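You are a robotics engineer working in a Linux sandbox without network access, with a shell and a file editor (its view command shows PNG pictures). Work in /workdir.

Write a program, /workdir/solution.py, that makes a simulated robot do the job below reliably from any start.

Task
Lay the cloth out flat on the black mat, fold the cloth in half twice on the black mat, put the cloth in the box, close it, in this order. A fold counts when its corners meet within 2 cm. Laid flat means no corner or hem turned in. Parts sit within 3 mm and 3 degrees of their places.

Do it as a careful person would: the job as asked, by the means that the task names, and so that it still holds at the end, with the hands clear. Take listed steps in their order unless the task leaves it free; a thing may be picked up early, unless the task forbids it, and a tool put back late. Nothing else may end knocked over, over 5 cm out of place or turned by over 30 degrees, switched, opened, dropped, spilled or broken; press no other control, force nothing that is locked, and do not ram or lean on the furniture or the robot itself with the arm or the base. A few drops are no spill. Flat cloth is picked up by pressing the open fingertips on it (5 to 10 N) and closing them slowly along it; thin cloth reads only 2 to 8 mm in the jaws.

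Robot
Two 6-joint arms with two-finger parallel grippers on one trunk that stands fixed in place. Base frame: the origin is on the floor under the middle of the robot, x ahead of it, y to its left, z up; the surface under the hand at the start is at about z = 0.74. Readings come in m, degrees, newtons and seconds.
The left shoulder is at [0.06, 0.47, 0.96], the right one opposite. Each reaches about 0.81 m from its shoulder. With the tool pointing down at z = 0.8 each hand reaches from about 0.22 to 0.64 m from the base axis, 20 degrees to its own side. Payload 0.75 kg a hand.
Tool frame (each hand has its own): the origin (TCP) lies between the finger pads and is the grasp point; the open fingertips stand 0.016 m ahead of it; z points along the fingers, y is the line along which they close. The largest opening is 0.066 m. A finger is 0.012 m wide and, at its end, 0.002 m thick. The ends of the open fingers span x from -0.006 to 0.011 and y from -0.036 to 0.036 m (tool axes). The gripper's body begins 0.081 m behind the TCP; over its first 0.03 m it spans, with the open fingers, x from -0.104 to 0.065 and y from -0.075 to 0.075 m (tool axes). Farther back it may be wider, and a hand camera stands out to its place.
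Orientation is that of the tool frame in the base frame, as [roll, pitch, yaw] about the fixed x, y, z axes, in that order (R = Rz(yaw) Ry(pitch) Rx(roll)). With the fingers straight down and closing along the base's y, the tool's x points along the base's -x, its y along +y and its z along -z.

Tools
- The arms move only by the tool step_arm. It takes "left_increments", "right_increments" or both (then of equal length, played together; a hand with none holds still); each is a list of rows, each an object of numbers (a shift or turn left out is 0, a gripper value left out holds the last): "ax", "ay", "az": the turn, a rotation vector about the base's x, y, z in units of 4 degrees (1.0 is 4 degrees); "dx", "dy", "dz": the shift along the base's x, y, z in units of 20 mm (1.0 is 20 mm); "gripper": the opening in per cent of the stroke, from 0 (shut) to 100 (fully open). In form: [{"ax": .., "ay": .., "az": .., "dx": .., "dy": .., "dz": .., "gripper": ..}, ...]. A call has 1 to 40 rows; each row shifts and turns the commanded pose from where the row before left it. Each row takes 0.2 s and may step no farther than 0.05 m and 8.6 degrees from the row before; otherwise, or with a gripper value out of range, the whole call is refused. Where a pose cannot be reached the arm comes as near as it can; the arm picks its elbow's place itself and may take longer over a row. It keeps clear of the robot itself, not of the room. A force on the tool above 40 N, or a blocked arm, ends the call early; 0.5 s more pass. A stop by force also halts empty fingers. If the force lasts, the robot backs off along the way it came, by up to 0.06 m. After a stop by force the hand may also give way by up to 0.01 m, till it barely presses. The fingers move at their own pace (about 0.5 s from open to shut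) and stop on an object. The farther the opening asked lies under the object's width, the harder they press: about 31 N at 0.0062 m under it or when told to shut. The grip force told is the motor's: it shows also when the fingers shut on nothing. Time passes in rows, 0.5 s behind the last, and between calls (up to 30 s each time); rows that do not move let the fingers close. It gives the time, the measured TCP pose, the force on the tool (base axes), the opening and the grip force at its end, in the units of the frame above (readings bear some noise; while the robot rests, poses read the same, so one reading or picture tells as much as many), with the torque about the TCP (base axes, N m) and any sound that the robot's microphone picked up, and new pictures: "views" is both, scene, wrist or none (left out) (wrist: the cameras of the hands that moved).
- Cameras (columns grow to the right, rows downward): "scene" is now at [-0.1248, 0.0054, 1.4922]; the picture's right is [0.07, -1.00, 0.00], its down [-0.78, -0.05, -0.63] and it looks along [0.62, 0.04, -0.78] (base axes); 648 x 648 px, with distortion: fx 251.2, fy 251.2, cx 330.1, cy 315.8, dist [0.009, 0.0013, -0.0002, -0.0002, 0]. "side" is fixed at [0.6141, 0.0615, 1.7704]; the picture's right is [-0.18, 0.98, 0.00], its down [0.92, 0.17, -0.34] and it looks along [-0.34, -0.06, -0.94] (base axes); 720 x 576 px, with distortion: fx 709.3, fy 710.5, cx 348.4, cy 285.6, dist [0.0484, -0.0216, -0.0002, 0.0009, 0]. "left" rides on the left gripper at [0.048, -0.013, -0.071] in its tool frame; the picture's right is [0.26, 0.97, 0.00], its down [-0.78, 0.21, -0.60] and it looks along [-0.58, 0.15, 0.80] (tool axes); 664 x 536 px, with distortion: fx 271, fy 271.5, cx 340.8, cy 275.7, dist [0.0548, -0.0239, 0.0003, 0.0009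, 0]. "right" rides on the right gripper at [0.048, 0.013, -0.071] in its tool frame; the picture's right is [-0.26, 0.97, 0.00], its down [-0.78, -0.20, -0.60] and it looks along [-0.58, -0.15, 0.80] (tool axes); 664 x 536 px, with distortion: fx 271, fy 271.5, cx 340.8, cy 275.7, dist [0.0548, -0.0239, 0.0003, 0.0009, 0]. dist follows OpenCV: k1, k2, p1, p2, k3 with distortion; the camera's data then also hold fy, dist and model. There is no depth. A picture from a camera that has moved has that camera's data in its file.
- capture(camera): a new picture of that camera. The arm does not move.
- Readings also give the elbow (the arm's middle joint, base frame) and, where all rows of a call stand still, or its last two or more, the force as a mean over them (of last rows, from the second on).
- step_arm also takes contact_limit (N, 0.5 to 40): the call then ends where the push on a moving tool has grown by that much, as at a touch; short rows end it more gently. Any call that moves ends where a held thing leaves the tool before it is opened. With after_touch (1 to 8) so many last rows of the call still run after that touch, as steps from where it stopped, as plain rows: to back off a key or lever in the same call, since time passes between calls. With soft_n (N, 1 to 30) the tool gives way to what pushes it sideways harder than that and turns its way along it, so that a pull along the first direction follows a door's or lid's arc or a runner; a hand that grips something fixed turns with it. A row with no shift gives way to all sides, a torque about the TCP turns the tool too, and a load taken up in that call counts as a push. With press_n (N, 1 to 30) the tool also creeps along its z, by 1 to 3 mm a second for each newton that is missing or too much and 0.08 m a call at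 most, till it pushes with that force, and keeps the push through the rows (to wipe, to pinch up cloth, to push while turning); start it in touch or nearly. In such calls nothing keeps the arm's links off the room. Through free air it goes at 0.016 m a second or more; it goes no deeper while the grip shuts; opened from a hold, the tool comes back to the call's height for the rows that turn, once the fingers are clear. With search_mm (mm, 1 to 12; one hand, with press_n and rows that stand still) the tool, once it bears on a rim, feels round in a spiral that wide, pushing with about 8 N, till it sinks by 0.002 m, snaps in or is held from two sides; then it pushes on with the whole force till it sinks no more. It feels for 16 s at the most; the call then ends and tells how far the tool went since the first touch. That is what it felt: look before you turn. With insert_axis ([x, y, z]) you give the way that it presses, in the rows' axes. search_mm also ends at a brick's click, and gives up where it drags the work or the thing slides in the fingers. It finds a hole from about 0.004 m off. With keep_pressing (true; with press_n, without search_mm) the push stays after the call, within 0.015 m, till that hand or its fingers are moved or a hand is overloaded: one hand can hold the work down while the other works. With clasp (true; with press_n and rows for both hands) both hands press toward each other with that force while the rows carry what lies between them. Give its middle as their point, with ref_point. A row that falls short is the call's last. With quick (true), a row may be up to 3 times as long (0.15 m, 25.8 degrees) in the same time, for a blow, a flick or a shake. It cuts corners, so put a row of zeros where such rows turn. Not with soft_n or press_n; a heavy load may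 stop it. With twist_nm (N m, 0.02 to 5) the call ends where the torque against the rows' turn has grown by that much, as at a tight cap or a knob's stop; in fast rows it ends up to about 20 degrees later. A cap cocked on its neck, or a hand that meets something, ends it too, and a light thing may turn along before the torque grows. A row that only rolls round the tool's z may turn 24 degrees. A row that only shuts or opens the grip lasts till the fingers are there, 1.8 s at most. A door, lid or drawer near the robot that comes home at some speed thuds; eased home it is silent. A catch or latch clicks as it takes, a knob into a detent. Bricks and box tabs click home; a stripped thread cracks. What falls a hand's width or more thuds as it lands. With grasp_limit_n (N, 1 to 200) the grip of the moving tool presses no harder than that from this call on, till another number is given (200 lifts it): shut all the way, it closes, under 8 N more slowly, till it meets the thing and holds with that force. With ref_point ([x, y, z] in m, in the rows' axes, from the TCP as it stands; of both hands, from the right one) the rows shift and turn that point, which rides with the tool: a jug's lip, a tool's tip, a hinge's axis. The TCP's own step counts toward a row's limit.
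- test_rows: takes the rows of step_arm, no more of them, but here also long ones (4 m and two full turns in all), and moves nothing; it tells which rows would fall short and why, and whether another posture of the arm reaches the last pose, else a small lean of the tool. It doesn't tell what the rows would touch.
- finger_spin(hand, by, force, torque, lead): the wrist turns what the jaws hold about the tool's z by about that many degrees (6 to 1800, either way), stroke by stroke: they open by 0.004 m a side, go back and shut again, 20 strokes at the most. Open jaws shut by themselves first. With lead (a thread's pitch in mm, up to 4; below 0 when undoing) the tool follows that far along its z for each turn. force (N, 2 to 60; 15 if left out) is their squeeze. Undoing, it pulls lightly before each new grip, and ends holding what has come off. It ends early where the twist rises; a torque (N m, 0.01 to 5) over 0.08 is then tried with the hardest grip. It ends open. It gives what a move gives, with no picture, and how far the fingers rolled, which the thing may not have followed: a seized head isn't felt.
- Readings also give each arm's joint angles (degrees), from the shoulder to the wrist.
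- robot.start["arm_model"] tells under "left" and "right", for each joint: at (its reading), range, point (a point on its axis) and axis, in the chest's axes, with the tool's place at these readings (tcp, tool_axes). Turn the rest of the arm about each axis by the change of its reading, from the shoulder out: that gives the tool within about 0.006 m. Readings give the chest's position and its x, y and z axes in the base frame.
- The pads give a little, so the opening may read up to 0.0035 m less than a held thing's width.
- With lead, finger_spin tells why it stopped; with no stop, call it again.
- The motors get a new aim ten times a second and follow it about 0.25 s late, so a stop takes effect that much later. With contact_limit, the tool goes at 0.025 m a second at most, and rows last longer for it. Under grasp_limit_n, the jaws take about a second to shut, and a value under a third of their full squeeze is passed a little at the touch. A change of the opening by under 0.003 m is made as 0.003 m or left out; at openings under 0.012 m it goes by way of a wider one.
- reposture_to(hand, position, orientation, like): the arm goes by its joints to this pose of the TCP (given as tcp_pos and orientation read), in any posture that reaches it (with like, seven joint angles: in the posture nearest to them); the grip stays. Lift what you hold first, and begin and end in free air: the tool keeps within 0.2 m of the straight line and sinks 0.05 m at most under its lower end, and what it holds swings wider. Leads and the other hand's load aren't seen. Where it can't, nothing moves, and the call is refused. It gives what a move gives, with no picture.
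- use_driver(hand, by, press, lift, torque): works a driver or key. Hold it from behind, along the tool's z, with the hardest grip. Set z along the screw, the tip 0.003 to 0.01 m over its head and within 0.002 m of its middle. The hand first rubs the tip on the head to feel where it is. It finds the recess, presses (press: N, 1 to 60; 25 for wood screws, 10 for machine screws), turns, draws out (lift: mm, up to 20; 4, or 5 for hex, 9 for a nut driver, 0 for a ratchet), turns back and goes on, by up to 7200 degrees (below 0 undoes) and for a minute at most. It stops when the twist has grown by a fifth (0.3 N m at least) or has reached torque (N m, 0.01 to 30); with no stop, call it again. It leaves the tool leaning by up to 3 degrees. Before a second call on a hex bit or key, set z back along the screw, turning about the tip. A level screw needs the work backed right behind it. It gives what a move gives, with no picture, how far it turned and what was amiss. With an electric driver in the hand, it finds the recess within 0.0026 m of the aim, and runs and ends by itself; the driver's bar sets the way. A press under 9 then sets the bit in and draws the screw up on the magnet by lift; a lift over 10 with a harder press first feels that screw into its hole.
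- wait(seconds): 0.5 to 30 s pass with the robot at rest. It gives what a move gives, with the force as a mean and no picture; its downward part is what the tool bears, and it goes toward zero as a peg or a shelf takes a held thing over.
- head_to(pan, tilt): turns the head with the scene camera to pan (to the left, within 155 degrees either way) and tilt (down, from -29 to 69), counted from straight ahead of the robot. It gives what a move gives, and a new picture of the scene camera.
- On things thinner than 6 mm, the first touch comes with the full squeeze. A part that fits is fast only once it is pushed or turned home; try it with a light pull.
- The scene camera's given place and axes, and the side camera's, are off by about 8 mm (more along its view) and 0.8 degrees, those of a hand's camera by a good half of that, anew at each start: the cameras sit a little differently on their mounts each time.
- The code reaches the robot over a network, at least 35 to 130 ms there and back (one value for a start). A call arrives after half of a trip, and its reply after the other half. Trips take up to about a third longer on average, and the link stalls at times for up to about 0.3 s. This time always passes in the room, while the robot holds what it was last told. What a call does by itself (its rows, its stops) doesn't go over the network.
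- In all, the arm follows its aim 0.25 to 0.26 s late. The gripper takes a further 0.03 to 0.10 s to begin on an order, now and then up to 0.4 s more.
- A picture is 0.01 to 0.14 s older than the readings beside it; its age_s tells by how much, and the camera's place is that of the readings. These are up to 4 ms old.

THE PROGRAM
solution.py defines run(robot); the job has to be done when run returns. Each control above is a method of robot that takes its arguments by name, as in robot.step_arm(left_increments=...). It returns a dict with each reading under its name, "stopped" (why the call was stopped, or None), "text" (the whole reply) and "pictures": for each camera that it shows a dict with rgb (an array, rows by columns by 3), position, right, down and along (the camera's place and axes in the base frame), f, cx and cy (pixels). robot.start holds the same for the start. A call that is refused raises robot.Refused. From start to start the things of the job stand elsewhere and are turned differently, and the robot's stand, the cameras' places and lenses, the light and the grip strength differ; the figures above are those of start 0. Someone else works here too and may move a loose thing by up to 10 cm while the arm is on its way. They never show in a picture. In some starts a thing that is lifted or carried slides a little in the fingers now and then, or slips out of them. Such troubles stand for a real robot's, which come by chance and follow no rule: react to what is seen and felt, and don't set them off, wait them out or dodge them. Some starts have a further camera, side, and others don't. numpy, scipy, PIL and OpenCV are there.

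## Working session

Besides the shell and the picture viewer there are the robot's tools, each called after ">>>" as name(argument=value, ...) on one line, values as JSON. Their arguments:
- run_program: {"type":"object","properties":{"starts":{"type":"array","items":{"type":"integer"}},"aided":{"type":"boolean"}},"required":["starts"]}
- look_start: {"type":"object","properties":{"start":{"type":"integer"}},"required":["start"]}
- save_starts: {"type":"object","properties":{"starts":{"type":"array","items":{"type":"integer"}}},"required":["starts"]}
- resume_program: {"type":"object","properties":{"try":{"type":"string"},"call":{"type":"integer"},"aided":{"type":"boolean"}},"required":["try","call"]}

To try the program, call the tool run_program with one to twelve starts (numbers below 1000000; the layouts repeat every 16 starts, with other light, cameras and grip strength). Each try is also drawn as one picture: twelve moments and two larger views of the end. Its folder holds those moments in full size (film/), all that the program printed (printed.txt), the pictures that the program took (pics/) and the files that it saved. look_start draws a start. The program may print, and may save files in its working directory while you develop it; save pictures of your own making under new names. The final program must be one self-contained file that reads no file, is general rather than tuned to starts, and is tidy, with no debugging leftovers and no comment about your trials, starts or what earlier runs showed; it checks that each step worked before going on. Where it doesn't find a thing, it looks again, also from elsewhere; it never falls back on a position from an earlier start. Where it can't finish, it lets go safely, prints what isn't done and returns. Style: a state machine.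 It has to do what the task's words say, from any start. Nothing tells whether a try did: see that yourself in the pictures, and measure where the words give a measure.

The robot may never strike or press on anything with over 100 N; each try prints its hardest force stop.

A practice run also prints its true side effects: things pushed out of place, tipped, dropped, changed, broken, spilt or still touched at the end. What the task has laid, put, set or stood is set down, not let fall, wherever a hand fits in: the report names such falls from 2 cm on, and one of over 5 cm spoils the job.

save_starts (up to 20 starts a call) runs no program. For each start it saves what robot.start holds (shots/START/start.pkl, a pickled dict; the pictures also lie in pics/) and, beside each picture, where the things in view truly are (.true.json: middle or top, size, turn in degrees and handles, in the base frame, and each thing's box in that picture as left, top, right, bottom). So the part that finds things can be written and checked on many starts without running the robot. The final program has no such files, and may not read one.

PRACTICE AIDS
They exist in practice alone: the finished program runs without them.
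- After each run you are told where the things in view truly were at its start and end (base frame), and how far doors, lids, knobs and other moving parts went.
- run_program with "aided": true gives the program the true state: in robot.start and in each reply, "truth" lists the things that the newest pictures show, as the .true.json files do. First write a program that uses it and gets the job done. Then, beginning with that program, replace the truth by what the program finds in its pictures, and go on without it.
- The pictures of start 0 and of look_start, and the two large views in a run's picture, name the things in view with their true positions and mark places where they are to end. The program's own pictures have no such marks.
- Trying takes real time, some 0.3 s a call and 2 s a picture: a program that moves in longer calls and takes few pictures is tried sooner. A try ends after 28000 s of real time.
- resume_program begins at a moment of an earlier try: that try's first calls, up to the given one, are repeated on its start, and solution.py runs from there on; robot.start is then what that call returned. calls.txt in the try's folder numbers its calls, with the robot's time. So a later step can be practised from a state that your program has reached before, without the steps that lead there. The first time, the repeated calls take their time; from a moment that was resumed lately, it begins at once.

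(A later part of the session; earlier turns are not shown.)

```bash
cd /workdir && cat src/a_head.py src/b_arm.py
```

```text
"""Spread a crumpled cloth, fold it twice, put it in its box and close the box."""
import math

import cv2
import numpy as np
from scipy import ndimage
from scipy.optimize import least_squares
from scipy.spatial import ConvexHull
from scipy.spatial.transform import Rotation

SIDES = ("left", "right")
SIGN = {"left": 1.0, "right": -1.0}
OTHER = {"left": "right", "right": "left"}
NEAREST_HAND = {"box": "left", "lid": "right"}
UP = np.array([0.0, 0.0, 1.0])

TABLE = 0.740                 # height of the mat
TIP = 0.016                   # fingertips ahead of the TCP
STROKE = 0.066                # largest opening of the jaws
BOX_HALF, BOX_HEIGHT = 0.108, 0.060
LID_PLATE = (0.010, 0.014)    # lower and upper face of the lid's plate over its foot
LID_HEIGHT = 0.039            # top of its handle
CLOTH = 0.315                 # side of the cloth


class Trouble(Exception):
    """A step cannot be carried out."""


# ---------------------------------------------------------------- geometry

def rot_x(deg):
    c, s = math.cos(math.radians(deg)), math.sin(math.radians(deg))
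    return np.array([[1, 0, 0], [0, c, -s], [0, s, c]])


def rot_y(deg):
    c, s = math.cos(math.radians(deg)), math.sin(math.radians(deg))
    return np.array([[c, 0, s], [0, 1, 0], [-s, 0, c]])


def rot_z(deg):
    c, s = math.cos(math.radians(deg)), math.sin(math.radians(deg))
    return np.array([[c, -s, 0], [s, c, 0], [0, 0, 1]])


def turn(vector):
    """Matrix of a rotation vector in degrees."""
    return cv2.Rodrigues(np.radians(np.asarray(vector, float)))[0]


def turn_vector(matrix):
    return Rotation.from_matrix(matrix).as_rotvec(degrees=True)


def norm(v):
    return float(np.linalg.norm(v))


def unit(v):
    return np.asarray(v, float) / max(norm(v), 1e-9)


def heading(v):
    return math.degrees(math.atan2(v[1], v[0]))


def direction(deg):
    return np.array([math.cos(math.radians(deg)), math.sin(math.radians(deg))])


def across(v):
    return np.array([-v[1], v[0]])


def wrap(deg, period=360.0):
    return (deg + period / 2) % period - period / 2


def at_height(xy, z):
    return np.array([xy[0], xy[1], z], float)


def hand_axes(closing, lean=0.0):
    """Fingers down, closing along the heading `closing`, leaned about that line."""
    return rot_z(closing - 90.0) @ rot_y(180.0 - lean)


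def square(place, half):
    """The four corners of a square at place = (x, y, yaw)."""
    u = direction(place[2]) * half
    return np.array([place[:2] + a * u + b * across(u) for a, b in ((1, 1), (-1, 1), (-1, -1), (1, -1))])


# ---------------------------------------------------------------- arms

class Arm:
    """Kinematics of one arm, with its calibration and the state of its soft joints.

    Joints (degrees): waist, shoulder, elbow, forearm roll, wrist pitch, wrist roll.
    """
    LOW = np.array([-110.0, -60.0, 20.0, -80.0, 10.0, -165.0])
    HIGH = np.array([110.0, 77.5, 150.0, 80.0, 118.0, 165.0])
    BAND = np.array([0.12, 0.92, 0.42, 0.10, 0.15, 0.12])       # half the dead band of friction
    GIVE = np.array([0.8, 0.25, 0.23, 3.0, 0.9, 3.0])           # degrees per N m
    BALLS = np.array([(0.0, y, -0.085, 0.033) for y in (-0.05, -0.025, 0.0, 0.025, 0.05)]
                     + [(x, 0.0, -0.118, 0.033) for x in (-0.08, -0.05)] + [(0.045, 0.0, -0.076, 0.024)]
                     + [(0.0, 0.0, z, 0.036) for z in (-0.13, -0.165, -0.2)]
                     + [(0.0, y, z, r) for y in (-0.024, 0.024) for z, r in ((-0.045, 0.030), (-0.005, 0.021))])

    def __init__(self, side, start):
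        model = start["arm_model"][side]
        points = np.array(model["point"])
        self.side = side
        self.shoulder = points[1] + np.array(start["chest position"])
        self.upper = norm(points[3] - points[1])
        self.fore = norm(points[5] - points[3])
        self.hand = norm(model["tcp"] - points[5])
        self.offsets = np.zeros(6)          # true minus read joint angles
        self.shift = np.zeros(3)            # true minus given place of the arm's foot
        self.slack = np.zeros(6)            # where each joint stands in its dead band, -1 to 1
        self.push = 0.0                     # downward force of the last row
        self.read(start)
        self.rebase()
        picture = start["pictures"][side]
        p, R = self.forward(self.q)
        self.lens = picture
        self.given_mount = (R.T @ (np.array(picture["position"]) - p), R.T @ camera_axes(picture))
        self.mount = self.given_mount

    def correct(self, errors):
        """Takes joint offsets (degrees), the camera's shift and turn (mm, degrees) and the foot's shift (mm)."""
        position, axes = self.given_mount
        self.offsets = errors[:6]
        self.mount = (position + axes @ errors[6:9] / 1000, axes @ turn(errors[9:12]))
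        self.shift = errors[12:15] / 1000

    def frames(self, q):
        a = rot_z(q[0]) @ rot_y(q[1])
        b = a @ rot_y(q[2])
        c = b @ rot_z(q[3])
        R = c @ rot_y(q[4]) @ rot_z(q[5])
        elbow = self.shoulder + a[:, 2] * self.upper
        wrist = elbow + b[:, 2] * self.fore
        axes = np.array([UP, a[:, 1], a[:, 1], b[:, 2], c[:, 1], R[:, 2]])
        points = np.array([self.shoulder, self.shoulder, elbow, wrist, wrist, wrist])
        return wrist + R[:, 2] * self.hand, R, axes, points

    def forward(self, q):
        return self.frames(q)[:2]

    def inverse(self, p, R):
        w = p - R[:, 2] * self.hand - self.shoulder
        cos = (w @ w - self.upper ** 2 - self.fore ** 2) / (2 * self.upper * self.fore)
        elbow = math.acos(min(1.0, max(-1.0, cos)))
        shoulder = math.atan2(math.hypot(w[0], w[1]), w[2]) - math.atan2(
            self.fore * math.sin(elbow), self.upper + self.fore * math.cos(elbow))
        waist, shoulder, elbow = heading(w), math.degrees(shoulder), math.degrees(elbow)
        W = (rot_z(waist) @ rot_y(shoulder + elbow)).T @ R
        wrist = (math.atan2(W[1, 2], W[0, 2]), math.acos(min(1.0, max(-1.0, W[2, 2]))),
                 math.atan2(W[2, 1], -W[2, 0]))
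        return np.r_[waist, shoulder, elbow, np.degrees(wrist)]

    def joints_for(self, p, R):
        """The joint readings at which the tool truly has this pose."""
        return self.inverse(p - self.shift, R) - self.offsets

    def pose_at(self, q):
        """The true pose of the tool at these joint readings."""
        p, R = self.forward(q + self.offsets)
        return p + self.shift, R

    def margin(self, p, R):
        """Degrees left to the nearest joint limit; below zero where the pose is out of reach."""
        q = self.joints_for(p, R)
        return float(min((q - self.LOW).min(), (self.HIGH - q).min()))

    def strain(self, p, R):
        """By how many degrees, or for the reach millimetres, this pose comes too near to each limit."""
        q = self.joints_for(p, R)
        w = p - self.shift - R[:, 2] * self.hand - self.shoulder
        wrist = np.array([w[2], norm(w[:2])])
        elbow = self.upper * direction(min(self.HIGH[1] + self.offsets[1] - 4.0, heading(wrist) - 14.0))
        return [*np.delete(self.LOW + 3.0 - q, 2), *np.delete(q - self.HIGH + 3.0, 1), 1000 * (norm(wrist - elbow) - self.fore)]

    @staticmethod
    def sag(q):
        a, b, c = np.sin(np.radians([q[1], q[1] + q[2], q[1] + q[2] + q[4]]))
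        return np.array([0.0, 0.85 * a + 0.95 * b, 0.28 * b, 0.0, 0.2 * c, 0.0])

    def read(self, reply):
        R = Rotation.from_euler("xyz", reply[self.side + "_orientation"], degrees=True).as_matrix()
        self.q = self.inverse(np.array(reply[self.side + "_tcp_pos"]), R)
        self.p, self.R = self.pose_at(self.q)
        self.opening = reply[self.side + "_opening"]
        self.force = np.array(reply.get(self.side + "_mean force", reply[self.side + "_wrist_force"]))

    def aim_for(self, q, push):
        """The motors' aim that brings the joints to q and presses down there."""
        p, _, axes, points = self.frames(q)
        bend = self.GIVE * np.einsum("ij,ij->i", np.cross(points - p, UP * push), axes)
        return q - self.sag(q) + self.BAND * self.slack + bend

    def rebase(self, push=0.0):
        """The motors' aim follows from where the arm has come to rest."""
        self.goal = self.q.copy()
        self.aim = self.aim_for(self.q, push)

    def rows(self, path):
        """Rows for step_arm along (joints, opening, push) steps, made good for sag and friction."""
        rows = []
        p0, R0 = self.forward(self.aim)
        for q, opening, self.push in path:
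            moving = np.abs(q - self.goal) > 0.04
            self.slack = np.where(moving, np.sign(q - self.goal), self.slack)
            self.goal = np.where(moving, q, self.goal)
            self.aim = self.aim_for(q, self.push)
            p1, R1 = self.forward(self.aim)
            shift, twist = (p1 - p0) / 0.02, turn_vector(R1 @ R0.T) / 4.0
            shift *= min(1.0, 2.45 / max(norm(shift), 1e-9))
            twist *= min(1.0, 2.1 / max(norm(twist), 1e-9))
            p0, R0 = p0 + shift * 0.02, turn(twist * 4.0) @ R0
            row = dict(zip(("dx", "dy", "dz", "ax", "ay", "az"), map(float, np.r_[shift, twist].round(6))))
            if opening is not None:
                row["gripper"] = float(np.clip(100.0 * opening / STROKE, 0.0, 100.0))
            rows.append(row)
        self.aim = self.inverse(p0, R0)
        return rows

    def balls(self, pose):
        """Balls (x, y, z, radius) that hold the hand and the forearm."""
        joints = self.frames(self.inverse(*pose))[3]
        forearm = np.c_[np.linspace(joints[2], joints[3], 7), np.full(7, 0.042)]
        return np.vstack([np.c_[pose[0] + self.BALLS[:, :3] @ pose[1].T, self.BALLS[:, 3]], forearm])

    def camera_pose(self, q):
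        p, R = self.pose_at(q)
        return p + R @ self.mount[0], R @ self.mount[1]


# ---------------------------------------------------------------- cameras

def camera_axes(picture):
    u, _, v = np.linalg.svd(np.array([picture["right"], picture["down"], picture["along"]], float).T)
    return u @ v


class View:
    """A picture with the pose of its camera."""

    def __init__(self, name, picture, q=None, opening=None):
        self.name, self.q, self.opening = name, q, opening
        self.rgb = np.asarray(picture["rgb"])
        self.given_pose = np.array(picture["position"], float), camera_axes(picture)
        self.C, self.R = self.given_pose
        self.f = picture["f"]
        self.K = np.array([[self.f, 0, picture["cx"]], [0, picture.get("fy", self.f), picture["cy"]], [0, 0, 1.0]])
        self.dist = np.array(picture.get("dist", np.zeros(5)), float)
        self.free = np.ones(self.rgb.shape[:2], bool)       # pixels that no finger covers

    def project(self, points):
        c = (np.asarray(points, float).reshape(-1, 3) - self.C) @ self.R
        x = c[:, :2] / np.maximum(c[:, 2:], 1e-3)
        r2 = np.minimum((x * x).sum(1, keepdims=True), 2.6)
        k1, k2, p1, p2, k3 = self.dist
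        xy = x[:, :1] * x[:, 1:]
        tangential = np.hstack([2 * p1 * xy + p2 * (r2 + 2 * x[:, :1] ** 2), 2 * p2 * xy + p1 * (r2 + 2 * x[:, 1:] ** 2)])
        x = x * (1 + r2 * (k1 + r2 * (k2 + r2 * k3))) + np.where(r2 < 2.6, tangential, 0.0)
        return x * [self.K[0, 0], self.K[1, 1]] + self.K[:2, 2]

    def normalised(self, pixels):
        return cv2.undistortPoints(np.asarray(pixels, float).reshape(-1, 1, 2), self.K, self.dist).reshape(-1, 2)

    def rays(self, pixels):
        x = self.normalised(pixels)
        return np.c_[x, np.ones(len(x))] @ self.R.T

    def on_plane(self, pixels, z):
        d = self.rays(pixels)
        return self.C + d * (z - self.C[2]) / np.minimum(d[:, 2:], -1e-3)

    def region(self, points):
        """Mask of the convex hull of these points in space."""
        mask = np.zeros(self.rgb.shape[:2], np.uint8)
        hull = cv2.convexHull(np.clip(self.project(points), -4000, 4000).astype(np.int32))
        return cv2.fillConvexPoly(mask, hull, 1) > 0


def finger_points(opening, side):
    """Points in the tool frame whose hull holds one finger (side is 1 or -1)."""
    levels = ((0.017, -0.005, 0.008, 0.004), (-0.032, -0.015, 0.018, 0.037), (-0.06, -0.025, 0.014, 0.038))
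    return np.array([[x, side * (opening / 2 + y), z] for z, x0, x1, wide in levels
                     for x in (x0, x1) for y in (-0.003, wide)])


# ---------------------------------------------------------------- the robot

class Rig:
    """Moves the arms in true base coordinates and takes calibrated pictures."""

    def __init__(self, robot):
        self.robot = robot
        self.arms = {side: Arm(side, robot.start) for side in SIDES}
        self.scene_error = np.zeros(6)
        self.reply = robot.start
        self.stopped = ""

    def take(self, reply):
        self.reply = reply
        for arm in self.arms.values():
            arm.read(reply)

    def spaces(self, lefts, rights):
        """Distance between the two arms for every pair of these poses."""
        a = np.array([self.arms["left"].balls(pose) for pose in lefts])[:, None, :, None]
        b = np.array([self.arms["right"].balls(pose) for pose in rights])[None, :, None, :]
        return (np.linalg.norm(a[..., :3] - b[..., :3], axis=-1) - a[..., 3] - b[..., 3]).min((2, 3))

    def space_along(self, paths):
        """The least distance between the arms on these paths."""
        length = len(next(iter(paths.values())))
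        poses = [[arm.pose_at(paths[side][k][0] if side in paths else arm.q) for k in range(length)] for side, arm in self.arms.items()]
        return min(self.spaces([left], [right])[0, 0] for left, right in zip(*poses))

    def play(self, paths, contact=False, **options):
        """Runs equally long paths of (joints, opening, push); False if the robot stopped early."""
        if self.space_along(paths) < min(0.0, self.space_along({"left": [(self.arms["left"].q,)]}) - 0.002):
            raise Trouble("the arms would meet")
        for first in range(0, len(next(iter(paths.values()))), 40):
            rows = {side + "_increments": self.arms[side].rows(path[first:first + 40]) for side, path in paths.items()}
            self.take(self.robot.step_arm(**rows, **options))
            short = [str(text) for key, text in self.reply.items() if "out of reach" in key]
            self.stopped = self.reply["stopped"] or " ".join(short)
            trace_call(self, rows)  #dev
            if self.stopped:
                log('   STOP t=%.0f' % self.reply['time'], self.stopped[:150])  #dev
                break
        for side in paths:
            if self.stopped or not contact:
                self.arms[side].rebase(self.arms[side].push if self.slipped() else 0.0)
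        if short and not contact:
            raise Trouble("an arm fell short of its way")
        return not self.stopped

    def slipped(self):
        """Whether the last move was stopped only because something moved in the jaws."""
        return "left the tool" in self.stopped

    def follow(self, routes, opening=None, step=0.025, twist=6.0, rest=1, **options):
        """Straight lines through the poses (p, R) of each hand's route, the hands in step."""
        starts = {side: self.arms[side].pose_at(self.arms[side].goal) for side in routes}
        paths = {side: [] for side in routes}
        for leg in range(len(next(iter(routes.values())))):
            moves = {side: (route[leg][0] - starts[side][0], turn_vector(route[leg][1] @ starts[side][1].T))
                     for side, route in routes.items()}
            count = max(1, math.ceil(max(max(norm(d) / step, norm(w) / twist) for d, w in moves.values())))
            for side, (d, w) in moves.items():
                p, R = starts[side]
                paths[side] += [(self.arms[side].joints_for(p + d * t, turn(w * t) @ R), opening, 0.0)
                                for t in np.arange(1, count + 1) / count]
                starts[side] = routes[side][leg]
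        return self.play({side: path + path[-1:] * rest for side, path in paths.items()}, **options)

    def go(self, poses, **options):
        return self.follow({side: [pose] for side, pose in poses.items()}, **options)

    def settle(self, poses, within=0.0012, tries=3, **options):
        """Goes to these poses and corrects what is left."""
        for _ in range(tries):
            if not self.go(poses, **options):
                return False
            if all(norm(self.arms[side].p - p) < within for side, (p, _) in poses.items()):
                break
        return True

    def swing_paths(self, poses, opening, rest):
        goals = {side: self.arms[side].joints_for(*pose) for side, pose in poses.items()}
        count = 1
        for side, q in goals.items():
            arm = self.arms[side]
            way = [arm.forward(arm.goal + (q - arm.goal) * t) for t in np.linspace(0, 1, 9)]
            for (p0, R0), (p1, R1) in zip(way, way[1:]):
                count = max(count, math.ceil(8 * max(norm(p1 - p0) / 0.04, norm(turn_vector(R1 @ R0.T)) / 7.8)))
        steps = np.r_[np.arange(1, count + 1) / count, np.ones(rest)]
        return {side: [(self.arms[side].goal + (q - self.arms[side].goal) * t, opening, 0.0) for t in steps] for side, q in goals.items()}

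    def swing(self, poses, opening=None, rest=1):
        """Moves through free air by the joints; two arms that would come close go one after the other."""
        turns = [poses] + [{side: pose} for side, pose in poses.items() if len(poses) > 1]
        paths = [self.swing_paths(part, opening, rest) for part in turns]
        spaces = [min(0.02, self.space_along(path)) for path in paths]
        first = int(np.argmax(spaces))
        self.play(paths[first])
        others = {side: pose for side, pose in poses.items() if side not in turns[first]}
        if others:
            self.play(self.swing_paths(others, opening, rest))

    def parked(self, side):
        arm = self.arms[side]
        return arm.shoulder + [0.25, -0.05 * SIGN[side], 0.06], hand_axes(90.0 - 11.0 * SIGN[side])

    def park(self, sides=SIDES, opening=None):
        """Takes these hands out of the way and out of the head's view."""
        away = {side: self.parked(side) for side in sides if norm(self.arms[side].p - self.parked(side)[0]) > 0.03}
        if away:
            self.swing(away, opening)

    def look(self, name):
        picture = self.robot.capture(camera=name)["pictures"][name]
        arm = self.arms.get(name)
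        return self.place_view(View(name, picture, arm.q.copy(), arm.opening) if arm else View(name, picture))

    def pose_of(self, view):
        if view.name in self.arms:
            return self.arms[view.name].camera_pose(view.q)
        return view.given_pose[0] + self.scene_error[:3] / 1000, turn(self.scene_error[3:]) @ view.given_pose[1]

    def place_view(self, view):
        """Gives the view its calibrated pose and masks the fingers in it."""
        view.C, view.R = self.pose_of(view)
        if view.name in self.arms:
            arm = self.arms[view.name]
            p, R = arm.pose_at(view.q)
            covered = np.zeros_like(view.free)
            for finger in (1, -1):
                covered |= view.region(p + finger_points(view.opening, finger) @ R.T)
            view.free = ~ndimage.binary_dilation(np.maximum.accumulate(covered, axis=0), iterations=5)
        return view

    def viewpoint(self, side, target, distance, lean, roll, row=115):
        """Tool pose from which the hand's camera sees the target above the fingers."""
        arm = self.arms[side]
        ray = arm.mount[1] @ unit([0.0, (row - arm.lens["cy"]) / arm.lens["f"], 1.0])
        p = np.asarray(target, float)
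        for _ in range(4):
            R = rot_z(heading(p - arm.shoulder)) @ rot_y(180.0 - lean) @ rot_z(roll)
            p = target - R @ (ray * distance + arm.mount[0])
        return p, R
```

```bash
cd /workdir && cat src/c_rigid.py src/d_room.py
```

```text
# ---------------------------------------------------------------- box and lid in pictures

def mat_colour(view):
    """Median colour of the dark, grey pixels on the table."""
    xs, ys = np.meshgrid(np.linspace(0.26, 0.8, 50), np.linspace(-0.55, 0.55, 90))
    values, seen = sample(view, view.rgb, np.c_[xs.ravel(), ys.ravel(), np.full(xs.size, TABLE)])
    values = values[seen & (values.max(1) - values.min(1) < 0.3 * values.max(1))]
    if len(values) < 20:
        return np.full(3, 70.0)
    return np.median(values[values.sum(1) <= np.percentile(values.sum(1), 45)], axis=0)


def balanced(view):
    """The picture in units of the mat's colour."""
    if not hasattr(view, "relative"):
        view.relative = (view.rgb / np.maximum(mat_colour(view), 8.0)).astype(np.float32)
    return view.relative


def sample(view, image, points):
    """Values of the image at these points in space, and which of them are in plain view."""
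    pixels = view.project(points)
    height, width = view.free.shape
    seen = ((np.asarray(points).reshape(-1, 3) - view.C) @ view.R[:, 2] > 0.02)
    seen &= (pixels > 1).all(1) & (pixels < [width - 2, height - 2]).all(1)
    pixels = np.where(seen[:, None], pixels, 0.0)
    seen &= view.free[pixels[:, 1].astype(int), pixels[:, 0].astype(int)]
    planes = [image] if image.ndim == 2 else [image[..., k] for k in range(image.shape[2])]
    values = [ndimage.map_coordinates(plane, pixels.T[::-1], order=1, output=float) for plane in planes]
    return (values[0] if image.ndim == 2 else np.stack(values, 1)), seen


def score_image(view, kind):
    """Near 1 on the lid or the box, near 0 on the mat."""
    im = balanced(view)
    if kind == "lid":
        return np.clip((im[..., 2] - np.maximum(im[..., 0], 0.8 * im[..., 1]) - 0.15) / 1.0, 0, 1.6)
    return np.clip(im.min(2) - 0.8 * (im.max(2) - im.min(2)) - 0.6, 0, 2.0)


def block(kind, place, foot=TABLE):
    """Corners of the lid's plate or of the box."""
    heights = LID_PLATE if kind == "lid" else (0.0, BOX_HEIGHT)
    return np.array([at_height(c, foot + z) for z in heights for c in square(np.asarray(place), BOX_HALF)])


def trace(view, score, vertices, reach, pose=None):
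    """Edge points near the outline of a block: (normalised point, first vertex, second vertex)."""
    C, R = view.C, view.R
    if pose is not None:
        view.C, view.R = pose
    ring = ConvexHull(view.project(vertices)).vertices
    middle = view.project(vertices.mean(0))[0]
    found = [np.zeros((0, 4))]
    offsets = np.arange(-reach, reach + 0.01, 0.5)
    smooth = cv2.GaussianBlur(np.minimum(score, 1.0) if reach > 5 else score, (0, 0), 0.6 + reach / 30)
    for a, b in zip(ring, np.roll(ring, -1)):
        upright = norm(vertices[a] - vertices[b]) < 0.1
        in_shadow = max(a, b) < 4 and norm(vertices[4] - vertices[0]) > 0.02
        if upright or in_shadow:
            continue
        along = np.linspace(0.06, 0.94, 24)[:, None]
        points = vertices[a] + (vertices[b] - vertices[a]) * along
        _, seen = sample(view, smooth, points)
        pixels = view.project(points)
        normals = np.array([unit(across(t)) for t in np.gradient(pixels, axis=0)])
        normals *= np.sign(((pixels - middle) * normals).sum(1))[:, None]
        line = pixels[:, None] + normals[:, None] * offsets[None, :, None]
        at = [line[..., 1], line[..., 0]]
        drop = -np.gradient(ndimage.map_coordinates(smooth, at, order=1, mode="nearest"), axis=1)
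        drop *= ndimage.map_coordinates(view.free.astype(np.uint8), at, order=0)
        for i in np.flatnonzero(seen):
            k = int(drop[i].argmax())
            near = slice(max(0, k - 4), k + 5)
            if drop[i, near].sum() > 0.2 and 0 < k < len(offsets) - 1:
                weights = np.maximum(drop[i, near] - 0.3 * drop[i, k], 0)
                edge = pixels[i] + normals[i] * (weights @ offsets[near] / weights.sum())
                found.append(np.r_[view.normalised(edge)[0], a, b][None])
    view.C, view.R = C, R
    return np.vstack(found)


def misfit(pose, vertices, edge, f):
    """Distances in pixels from traced edge points to the block's edges."""
    c = (vertices - pose[0]) @ pose[1]
    lines = np.cross(c[edge[:, 2].astype(int)], c[edge[:, 3].astype(int)])
    return f * ((lines[:, :2] * edge[:, :2]).sum(1) + lines[:, 2]) / np.hypot(lines[:, 0], lines[:, 1])


def lock_on(view, kind, place):
    """Traces a block's outline although the camera's pose is only roughly known."""
    score, vertices = score_image(view, kind), block(kind, place)
    reaches = (48, 24, 10, 4) if view.q is not None else (4,)
    shift = np.zeros(6)

    def pose(x):
        return view.C + x[:3] / 1000, turn(x[3:]) @ view.R

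    for reach in reaches:
        edge = trace(view, score, vertices, reach, pose(shift))
        if len(edge) < 16:
            return edge[:0]
        spread = max(0.5, reach / 8)
        shift = least_squares(lambda x: np.r_[misfit(pose(x), vertices, edge, view.f) / spread, x[:3] / 30, x[3:] / 6],
                              shift, loss="cauchy").x
    return edge[np.abs(misfit(pose(shift), vertices, edge, view.f)) < 1.2]


def fit_place(views, kind, place, reaches, foot=TABLE):
    """The place (x, y, yaw) of the lid or box that fits calibrated views, and how much of its outline agrees."""
    place = np.array(place, float)
    scores = [score_image(view, kind) for view in views]
    scale = np.array([0.001, 0.001, 0.5])

    def errors(x):
        vertices = block(kind, place + x * scale, foot)
        return np.concatenate([misfit((v.C, v.R), vertices, e, v.f) for v, e in zip(views, edges)])

    for reach in reaches:
        edges = [trace(v, s, block(kind, place, foot), reach) for v, s in zip(views, scores)]
        if sum(map(len, edges)) < 16:
            return place, 0
        step = least_squares(lambda x: np.r_[errors(x) / max(0.5, reach / 6), x / 50], np.zeros(3), loss="cauchy").x
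        good = int((np.abs(errors(step)) < 1.5).sum())
        place = place + step * scale
    return place, good


def search_block(view, kind, foot=TABLE):
    """Rough place of the lid or the box anywhere on the table, or None."""
    cell = 0.006
    xs, ys = np.meshgrid(np.arange(0.06, 0.96, cell), np.arange(-0.78, 0.78, cell), indexing="ij")
    height = foot + (LID_PLATE[1] if kind == "lid" else BOX_HEIGHT / 2)
    values, seen = sample(view, np.minimum(score_image(view, kind), 1.0), np.c_[xs.ravel(), ys.ravel(), np.full(xs.size, height)])
    top = (values * seen).reshape(xs.shape).astype(np.float32)
    grid = np.stack(np.meshgrid(*[np.arange(-36, 37) * cell] * 2, indexing="ij"), -1)
    allowed = (xs > 0.24) & (xs < 0.78) & (np.abs(ys) < 0.58)
    best = (0.0, None)
    for yaw in np.arange(0, 90, 5.0):
        u, v = grid @ direction(yaw), grid @ across(direction(yaw))
        means = [cv2.filter2D(top, -1, (k / k.sum()).astype(np.float32)) for k in
                 [(np.abs(u) < 0.104) & (np.abs(v) < 0.104)] +
                 [(np.abs(a - 0.135) < 0.02) & (np.abs(b) < 0.108) for a, b in ((u, v), (-u, v), (v, u), (-v, u))]]
        around = np.sort(means[1:], axis=0)
        contrast = (means[0] - 0.2 * around[3] - 0.5 * around[2] - 0.15 * (around[1] + around[0])) * allowed
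        k = np.unravel_index(contrast.argmax(), contrast.shape)
        if contrast[k] > best[0]:
            best = (contrast[k], np.array([xs[k], ys[k], yaw]))
    return best[1] if best[0] > 0.3 else None


def handle_heading(views, place, foot=TABLE):
    """Heading of the lid's handle: its top is lighter than what lies close around it."""
    lengthwise = np.r_[-0.026:-0.0139:7j, 0.014:0.026:7j]
    contrasts = []
    for yaw in (place[2], place[2] + 90.0):
        u, v = direction(yaw), across(direction(yaw))
        total = 0.0
        for view in views:
            light = np.log(view.rgb.mean(2) + 4.0)
            lines = [sample(view, light, [at_height(place[:2] + a * u + b * v, foot + LID_HEIGHT) for a in lengthwise])
                     for b in (-0.013, -0.004, 0.004, 0.013)]
            seen = np.all([line[1] for line in lines], axis=0)
            total += ((lines[1][0] + lines[2][0] - lines[0][0] - lines[3][0]) * seen).sum()
        contrasts.append(total)
    return place[2] + 90.0 * int(np.argmax(contrasts))


def calibrate(rig, sightings, places):
    """Fits the arms' and cameras' errors, and the places of box and lid, to their outlines.

    sightings are (kind, view); returns the places and, for each sighting, whether it agrees.
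    """
    joint, mount, base = [1.2, 0.7, 0.7, 2.0, 2.0, 2.0], [4, 4, 7, 0.5, 0.5, 0.5], [7, 5, 3]
    spread = np.r_[joint, mount, base, joint, mount, base, [8, 8, 12, 0.9, 0.9, 0.9], [60, 60, 15] * 2]

    def apply(x):
        x = x * spread
        rig.arms["left"].correct(x[:15])
        rig.arms["right"].correct(x[15:30])
        rig.scene_error = x[30:36]
        return {kind: places[kind] + y * [0.001, 0.001, 1] for kind, y in (("lid", x[36:39]), ("box", x[39:]))}

    def errors(x):
        blocks = {kind: block(kind, place) for kind, place in apply(x).items()}
        return [misfit(rig.pose_of(view), blocks[kind], edge, view.f) for (kind, view), edge in zip(sightings, edges)]

    def solve(x, scale):
        return least_squares(lambda x: np.concatenate(errors(x) + [x * 0.7]), x, loss="cauchy", f_scale=scale, max_nfev=15).x

    x = np.zeros(len(spread))
    apply(x)
    edges = [lock_on(rig.place_view(view), kind, places[kind])[::2]
             if view.name in ("scene", NEAREST_HAND[kind]) else np.zeros((0, 4)) for kind, view in sightings]
    for scale in (15.0, 4.0, 1.5):
        x = solve(x, scale)
    for reach, scale in ((16, 2.0), (7, 1.0), (4, 0.8)):
        found = apply(x)
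        edges = [trace(rig.place_view(view), score_image(view, kind), block(kind, found[kind]), min(reach, 16 if view.q is not None else 4))
                 for kind, view in sightings]
        x = solve(x, scale)
    agrees = [int((np.abs(e) < 1.0).sum()) >= max(14, 0.6 * len(e)) for e in errors(x)]
    found = apply(x)
    rig.take(rig.reply)
    return found, agrees


# ---------------------------------------------------------------- room for the hands

def hand_outline():
    """Points on the gripper's rail, motor, camera and wrist, in the tool frame."""
    parts = (((-0.030, 0.028), np.linspace(-0.076, 0.076, 9), (-0.066, -0.105)),
             (np.linspace(-0.108, -0.03, 5), (-0.026, 0.026), (-0.092, -0.14)),
             ((0.035, 0.064), (-0.026, 0.0, 0.026), (-0.060,)),
             ((-0.035, 0.035), (-0.035, 0.035), (-0.16, -0.22)))
    return np.array([(x, y, z) for xs, ys, zs in parts for x in xs for y in ys for z in zs])


class Room:
    """What stands round the cloth, and hand poses that keep clear of it."""
    HAND = hand_outline()
    FIXTURES = (((-0.33, 0.0, 0.0), (0.5, 2.0), 0.835),      # the robot's own stand
                ((1.32, 0.0, 0.0), (0.5, 2.0), 2.0),         # the wall behind the table
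                ((0.5, 1.10, 0.0), (2.0, 0.5), 2.0),         # the wall at its left
                ((0.85, 0.55, 0.0), (0.21, 0.22), 0.89))     # what is stored in their corner

    def __init__(self, rig):
        self.rig = rig
        self.places = {}

    def obstacles(self, without=()):
        solids = list(self.FIXTURES)
        if "box" in self.places and "box" not in without:
            solids.append((self.places["box"], (BOX_HALF, BOX_HALF), TABLE + BOX_HEIGHT))
        if "lid" in self.places and "lid" not in without:
            solids.append((self.places["lid"], (BOX_HALF, BOX_HALF), TABLE + LID_PLATE[1]))
            solids.append((self.places["lid"], (0.03, 0.009), TABLE + LID_HEIGHT))
        return solids

    def gaps(self, points, without=()):
        """Distance of each point from the nearest obstacle; below zero inside it."""
        gaps = []
        for place, half, top in self.obstacles(without):
            u = direction(place[2])
            d = points[:, :2] - np.asarray(place[:2])
            out = np.c_[np.abs(d @ u) - half[0], np.abs(d @ across(u)) - half[1], points[:, 2] - top]
            gaps.append(np.linalg.norm(np.maximum(out, 0), axis=1) + np.minimum(out.max(1), 0))
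        return np.min(gaps, axis=0)

    def floor_gaps(self, points, without=()):
        """The same for points (x, y) on the mat."""
        points = np.asarray(points, float).reshape(-1, 2)
        return self.gaps(np.c_[points, np.full(len(points), TABLE - 1.0)], without)

    def clearance(self, p, R, opening=0.0, without=()):
        body = p + self.HAND @ R.T
        fingers = p + np.vstack([finger_points(opening, 1), finger_points(opening, -1)]) @ R.T
        return min(self.gaps(np.vstack([body, fingers]), without).min(), body[:, 2].min() - TABLE)

    def grips(self, side, point, closing, opening, leeway=0, height=TABLE, without=()):
        """Ways to set both fingertips down round this point, the easiest first.

        They close along the heading `closing`, give or take `leeway` degrees.
        """
        arm, found = self.rig.arms[side], []
        ahead = self.natural(side, point, None)
        for off in range(-leeway, leeway + 1, 15):
            for flip in (0.0, 180.0):
                line = ahead + wrap(closing + off + flip - ahead)
                for lean in range(-42, 43, 6):
                    tip = at_height(point, height + 0.007 * abs(math.sin(math.radians(lean))))
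                    pose = with_tip(tip, hand_axes(line, lean))
                    if min(arm.margin(*raised(pose, rise)) for rise in (0.0, 0.06)) > 2.5 and self.clearance(*pose, opening, without) > 0.006:
                        found.append(Grip(side, pose, line, opening, abs(lean) + 0.6 * abs(off) + abs(line - ahead) / 15))
        return sorted(found, key=lambda grip: grip.cost)

    def together(self, lefts, rights, gap):
        """The easiest two of these grips that leave room for each other, or None."""
        if not (lefts and rights):
            return None
        lefts, rights = lefts[:40], rights[:40]
        spaces = self.rig.spaces([grip.pose for grip in lefts], [grip.pose for grip in rights])
        costs = np.where(spaces > gap, np.hypot.outer([grip.cost for grip in lefts], [grip.cost for grip in rights]), np.inf)
        a, b = np.unravel_index(costs.argmin(), costs.shape)
        return [lefts[a], rights[b]] if np.isfinite(costs[a, b]) else None

    def strain(self, poses, without=()):
        """By how many degrees and millimetres these poses come too near to each limit."""
        arms, broken = self.rig.arms, []
        for side, pose in poses.items():
            broken += arms[side].strain(*pose) + [1000 * (0.009 - self.clearance(*pose, without=without))]
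        left, right = ([poses.get(side, (arms[side].p, arms[side].R))] for side in SIDES)
        return np.maximum(broken + [1000 * (0.014 - self.rig.spaces(left, right)[0, 0])], 0.0)

    def bend(self, wanted, last, without=()):
        """Poses with the fingertips where they are wanted, turned no more than reach and room demand."""
        def poses(x):
            return {side: with_tip(tip_of(wanted[side]), turn(w) @ last[side][1]) for side, w in zip(wanted, x.reshape(-1, 3))}

        def errors(x):
            trial = poses(x)
            turns = [turn_vector(trial[side][1] @ wanted[side][1].T) for side in wanted]
            return np.r_[np.ravel(turns), 0.7 * x, 20.0 * self.strain(trial, without)]

        x = np.ravel([turn_vector(wanted[side][1] @ last[side][1].T) for side in wanted])
        if np.abs(x).max() > 15.0 or self.strain(wanted, without).any():
            x = least_squares(errors, np.zeros(len(x)), x_scale=10.0, ftol=1e-3, max_nfev=25).x
        if self.strain(poses(x), without).max() > 3.0:
            raise Trouble("the hands have no room or reach")
        return poses(x)

    def natural(self, side, point, closing):
        """Of the two headings along a closing line, the one that turns the wrist less."""
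        ahead = heading(np.asarray(point)[:2] - self.rig.arms[side].shoulder[:2]) + 90.0
        return ahead if closing is None else ahead + wrap(closing - ahead, 180.0)


def lean_of(pose):
    return math.degrees(math.acos(min(1.0, -pose[1][2, 2])))


def raised(pose, height):
    return pose[0] + UP * height, pose[1]


def moved(pose, shift):
    return pose[0] + at_height(shift, 0.0), pose[1]


def tip_of(pose):
    return pose[0] + pose[1] @ [0.002, 0.0, TIP]


def with_tip(tip, R):
    return tip - R @ [0.002, 0.0, TIP], R


def leaned(R, towards, degrees):
    """Tool axes turned so that the fingers point more to the given side."""
    return turn(at_height(-across(towards) * degrees, 0.0)) @ R


def tilted(pose, towards, rise, opening):
    """The pose with the finger on the given side higher than the other by `rise`."""
    sine = min(0.2, rise / (opening + 0.002))
    return with_tip(tip_of(pose) + UP * sine * (opening + 0.002) / 2, leaned(pose[1], towards, math.degrees(math.asin(sine))))


class Grip:
    """Where and how one hand sets its open fingers down."""

    def __init__(self, side, pose, closing, opening, cost):
        self.side, self.pose, self.closing, self.opening, self.cost = side, pose, closing, opening, cost
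```

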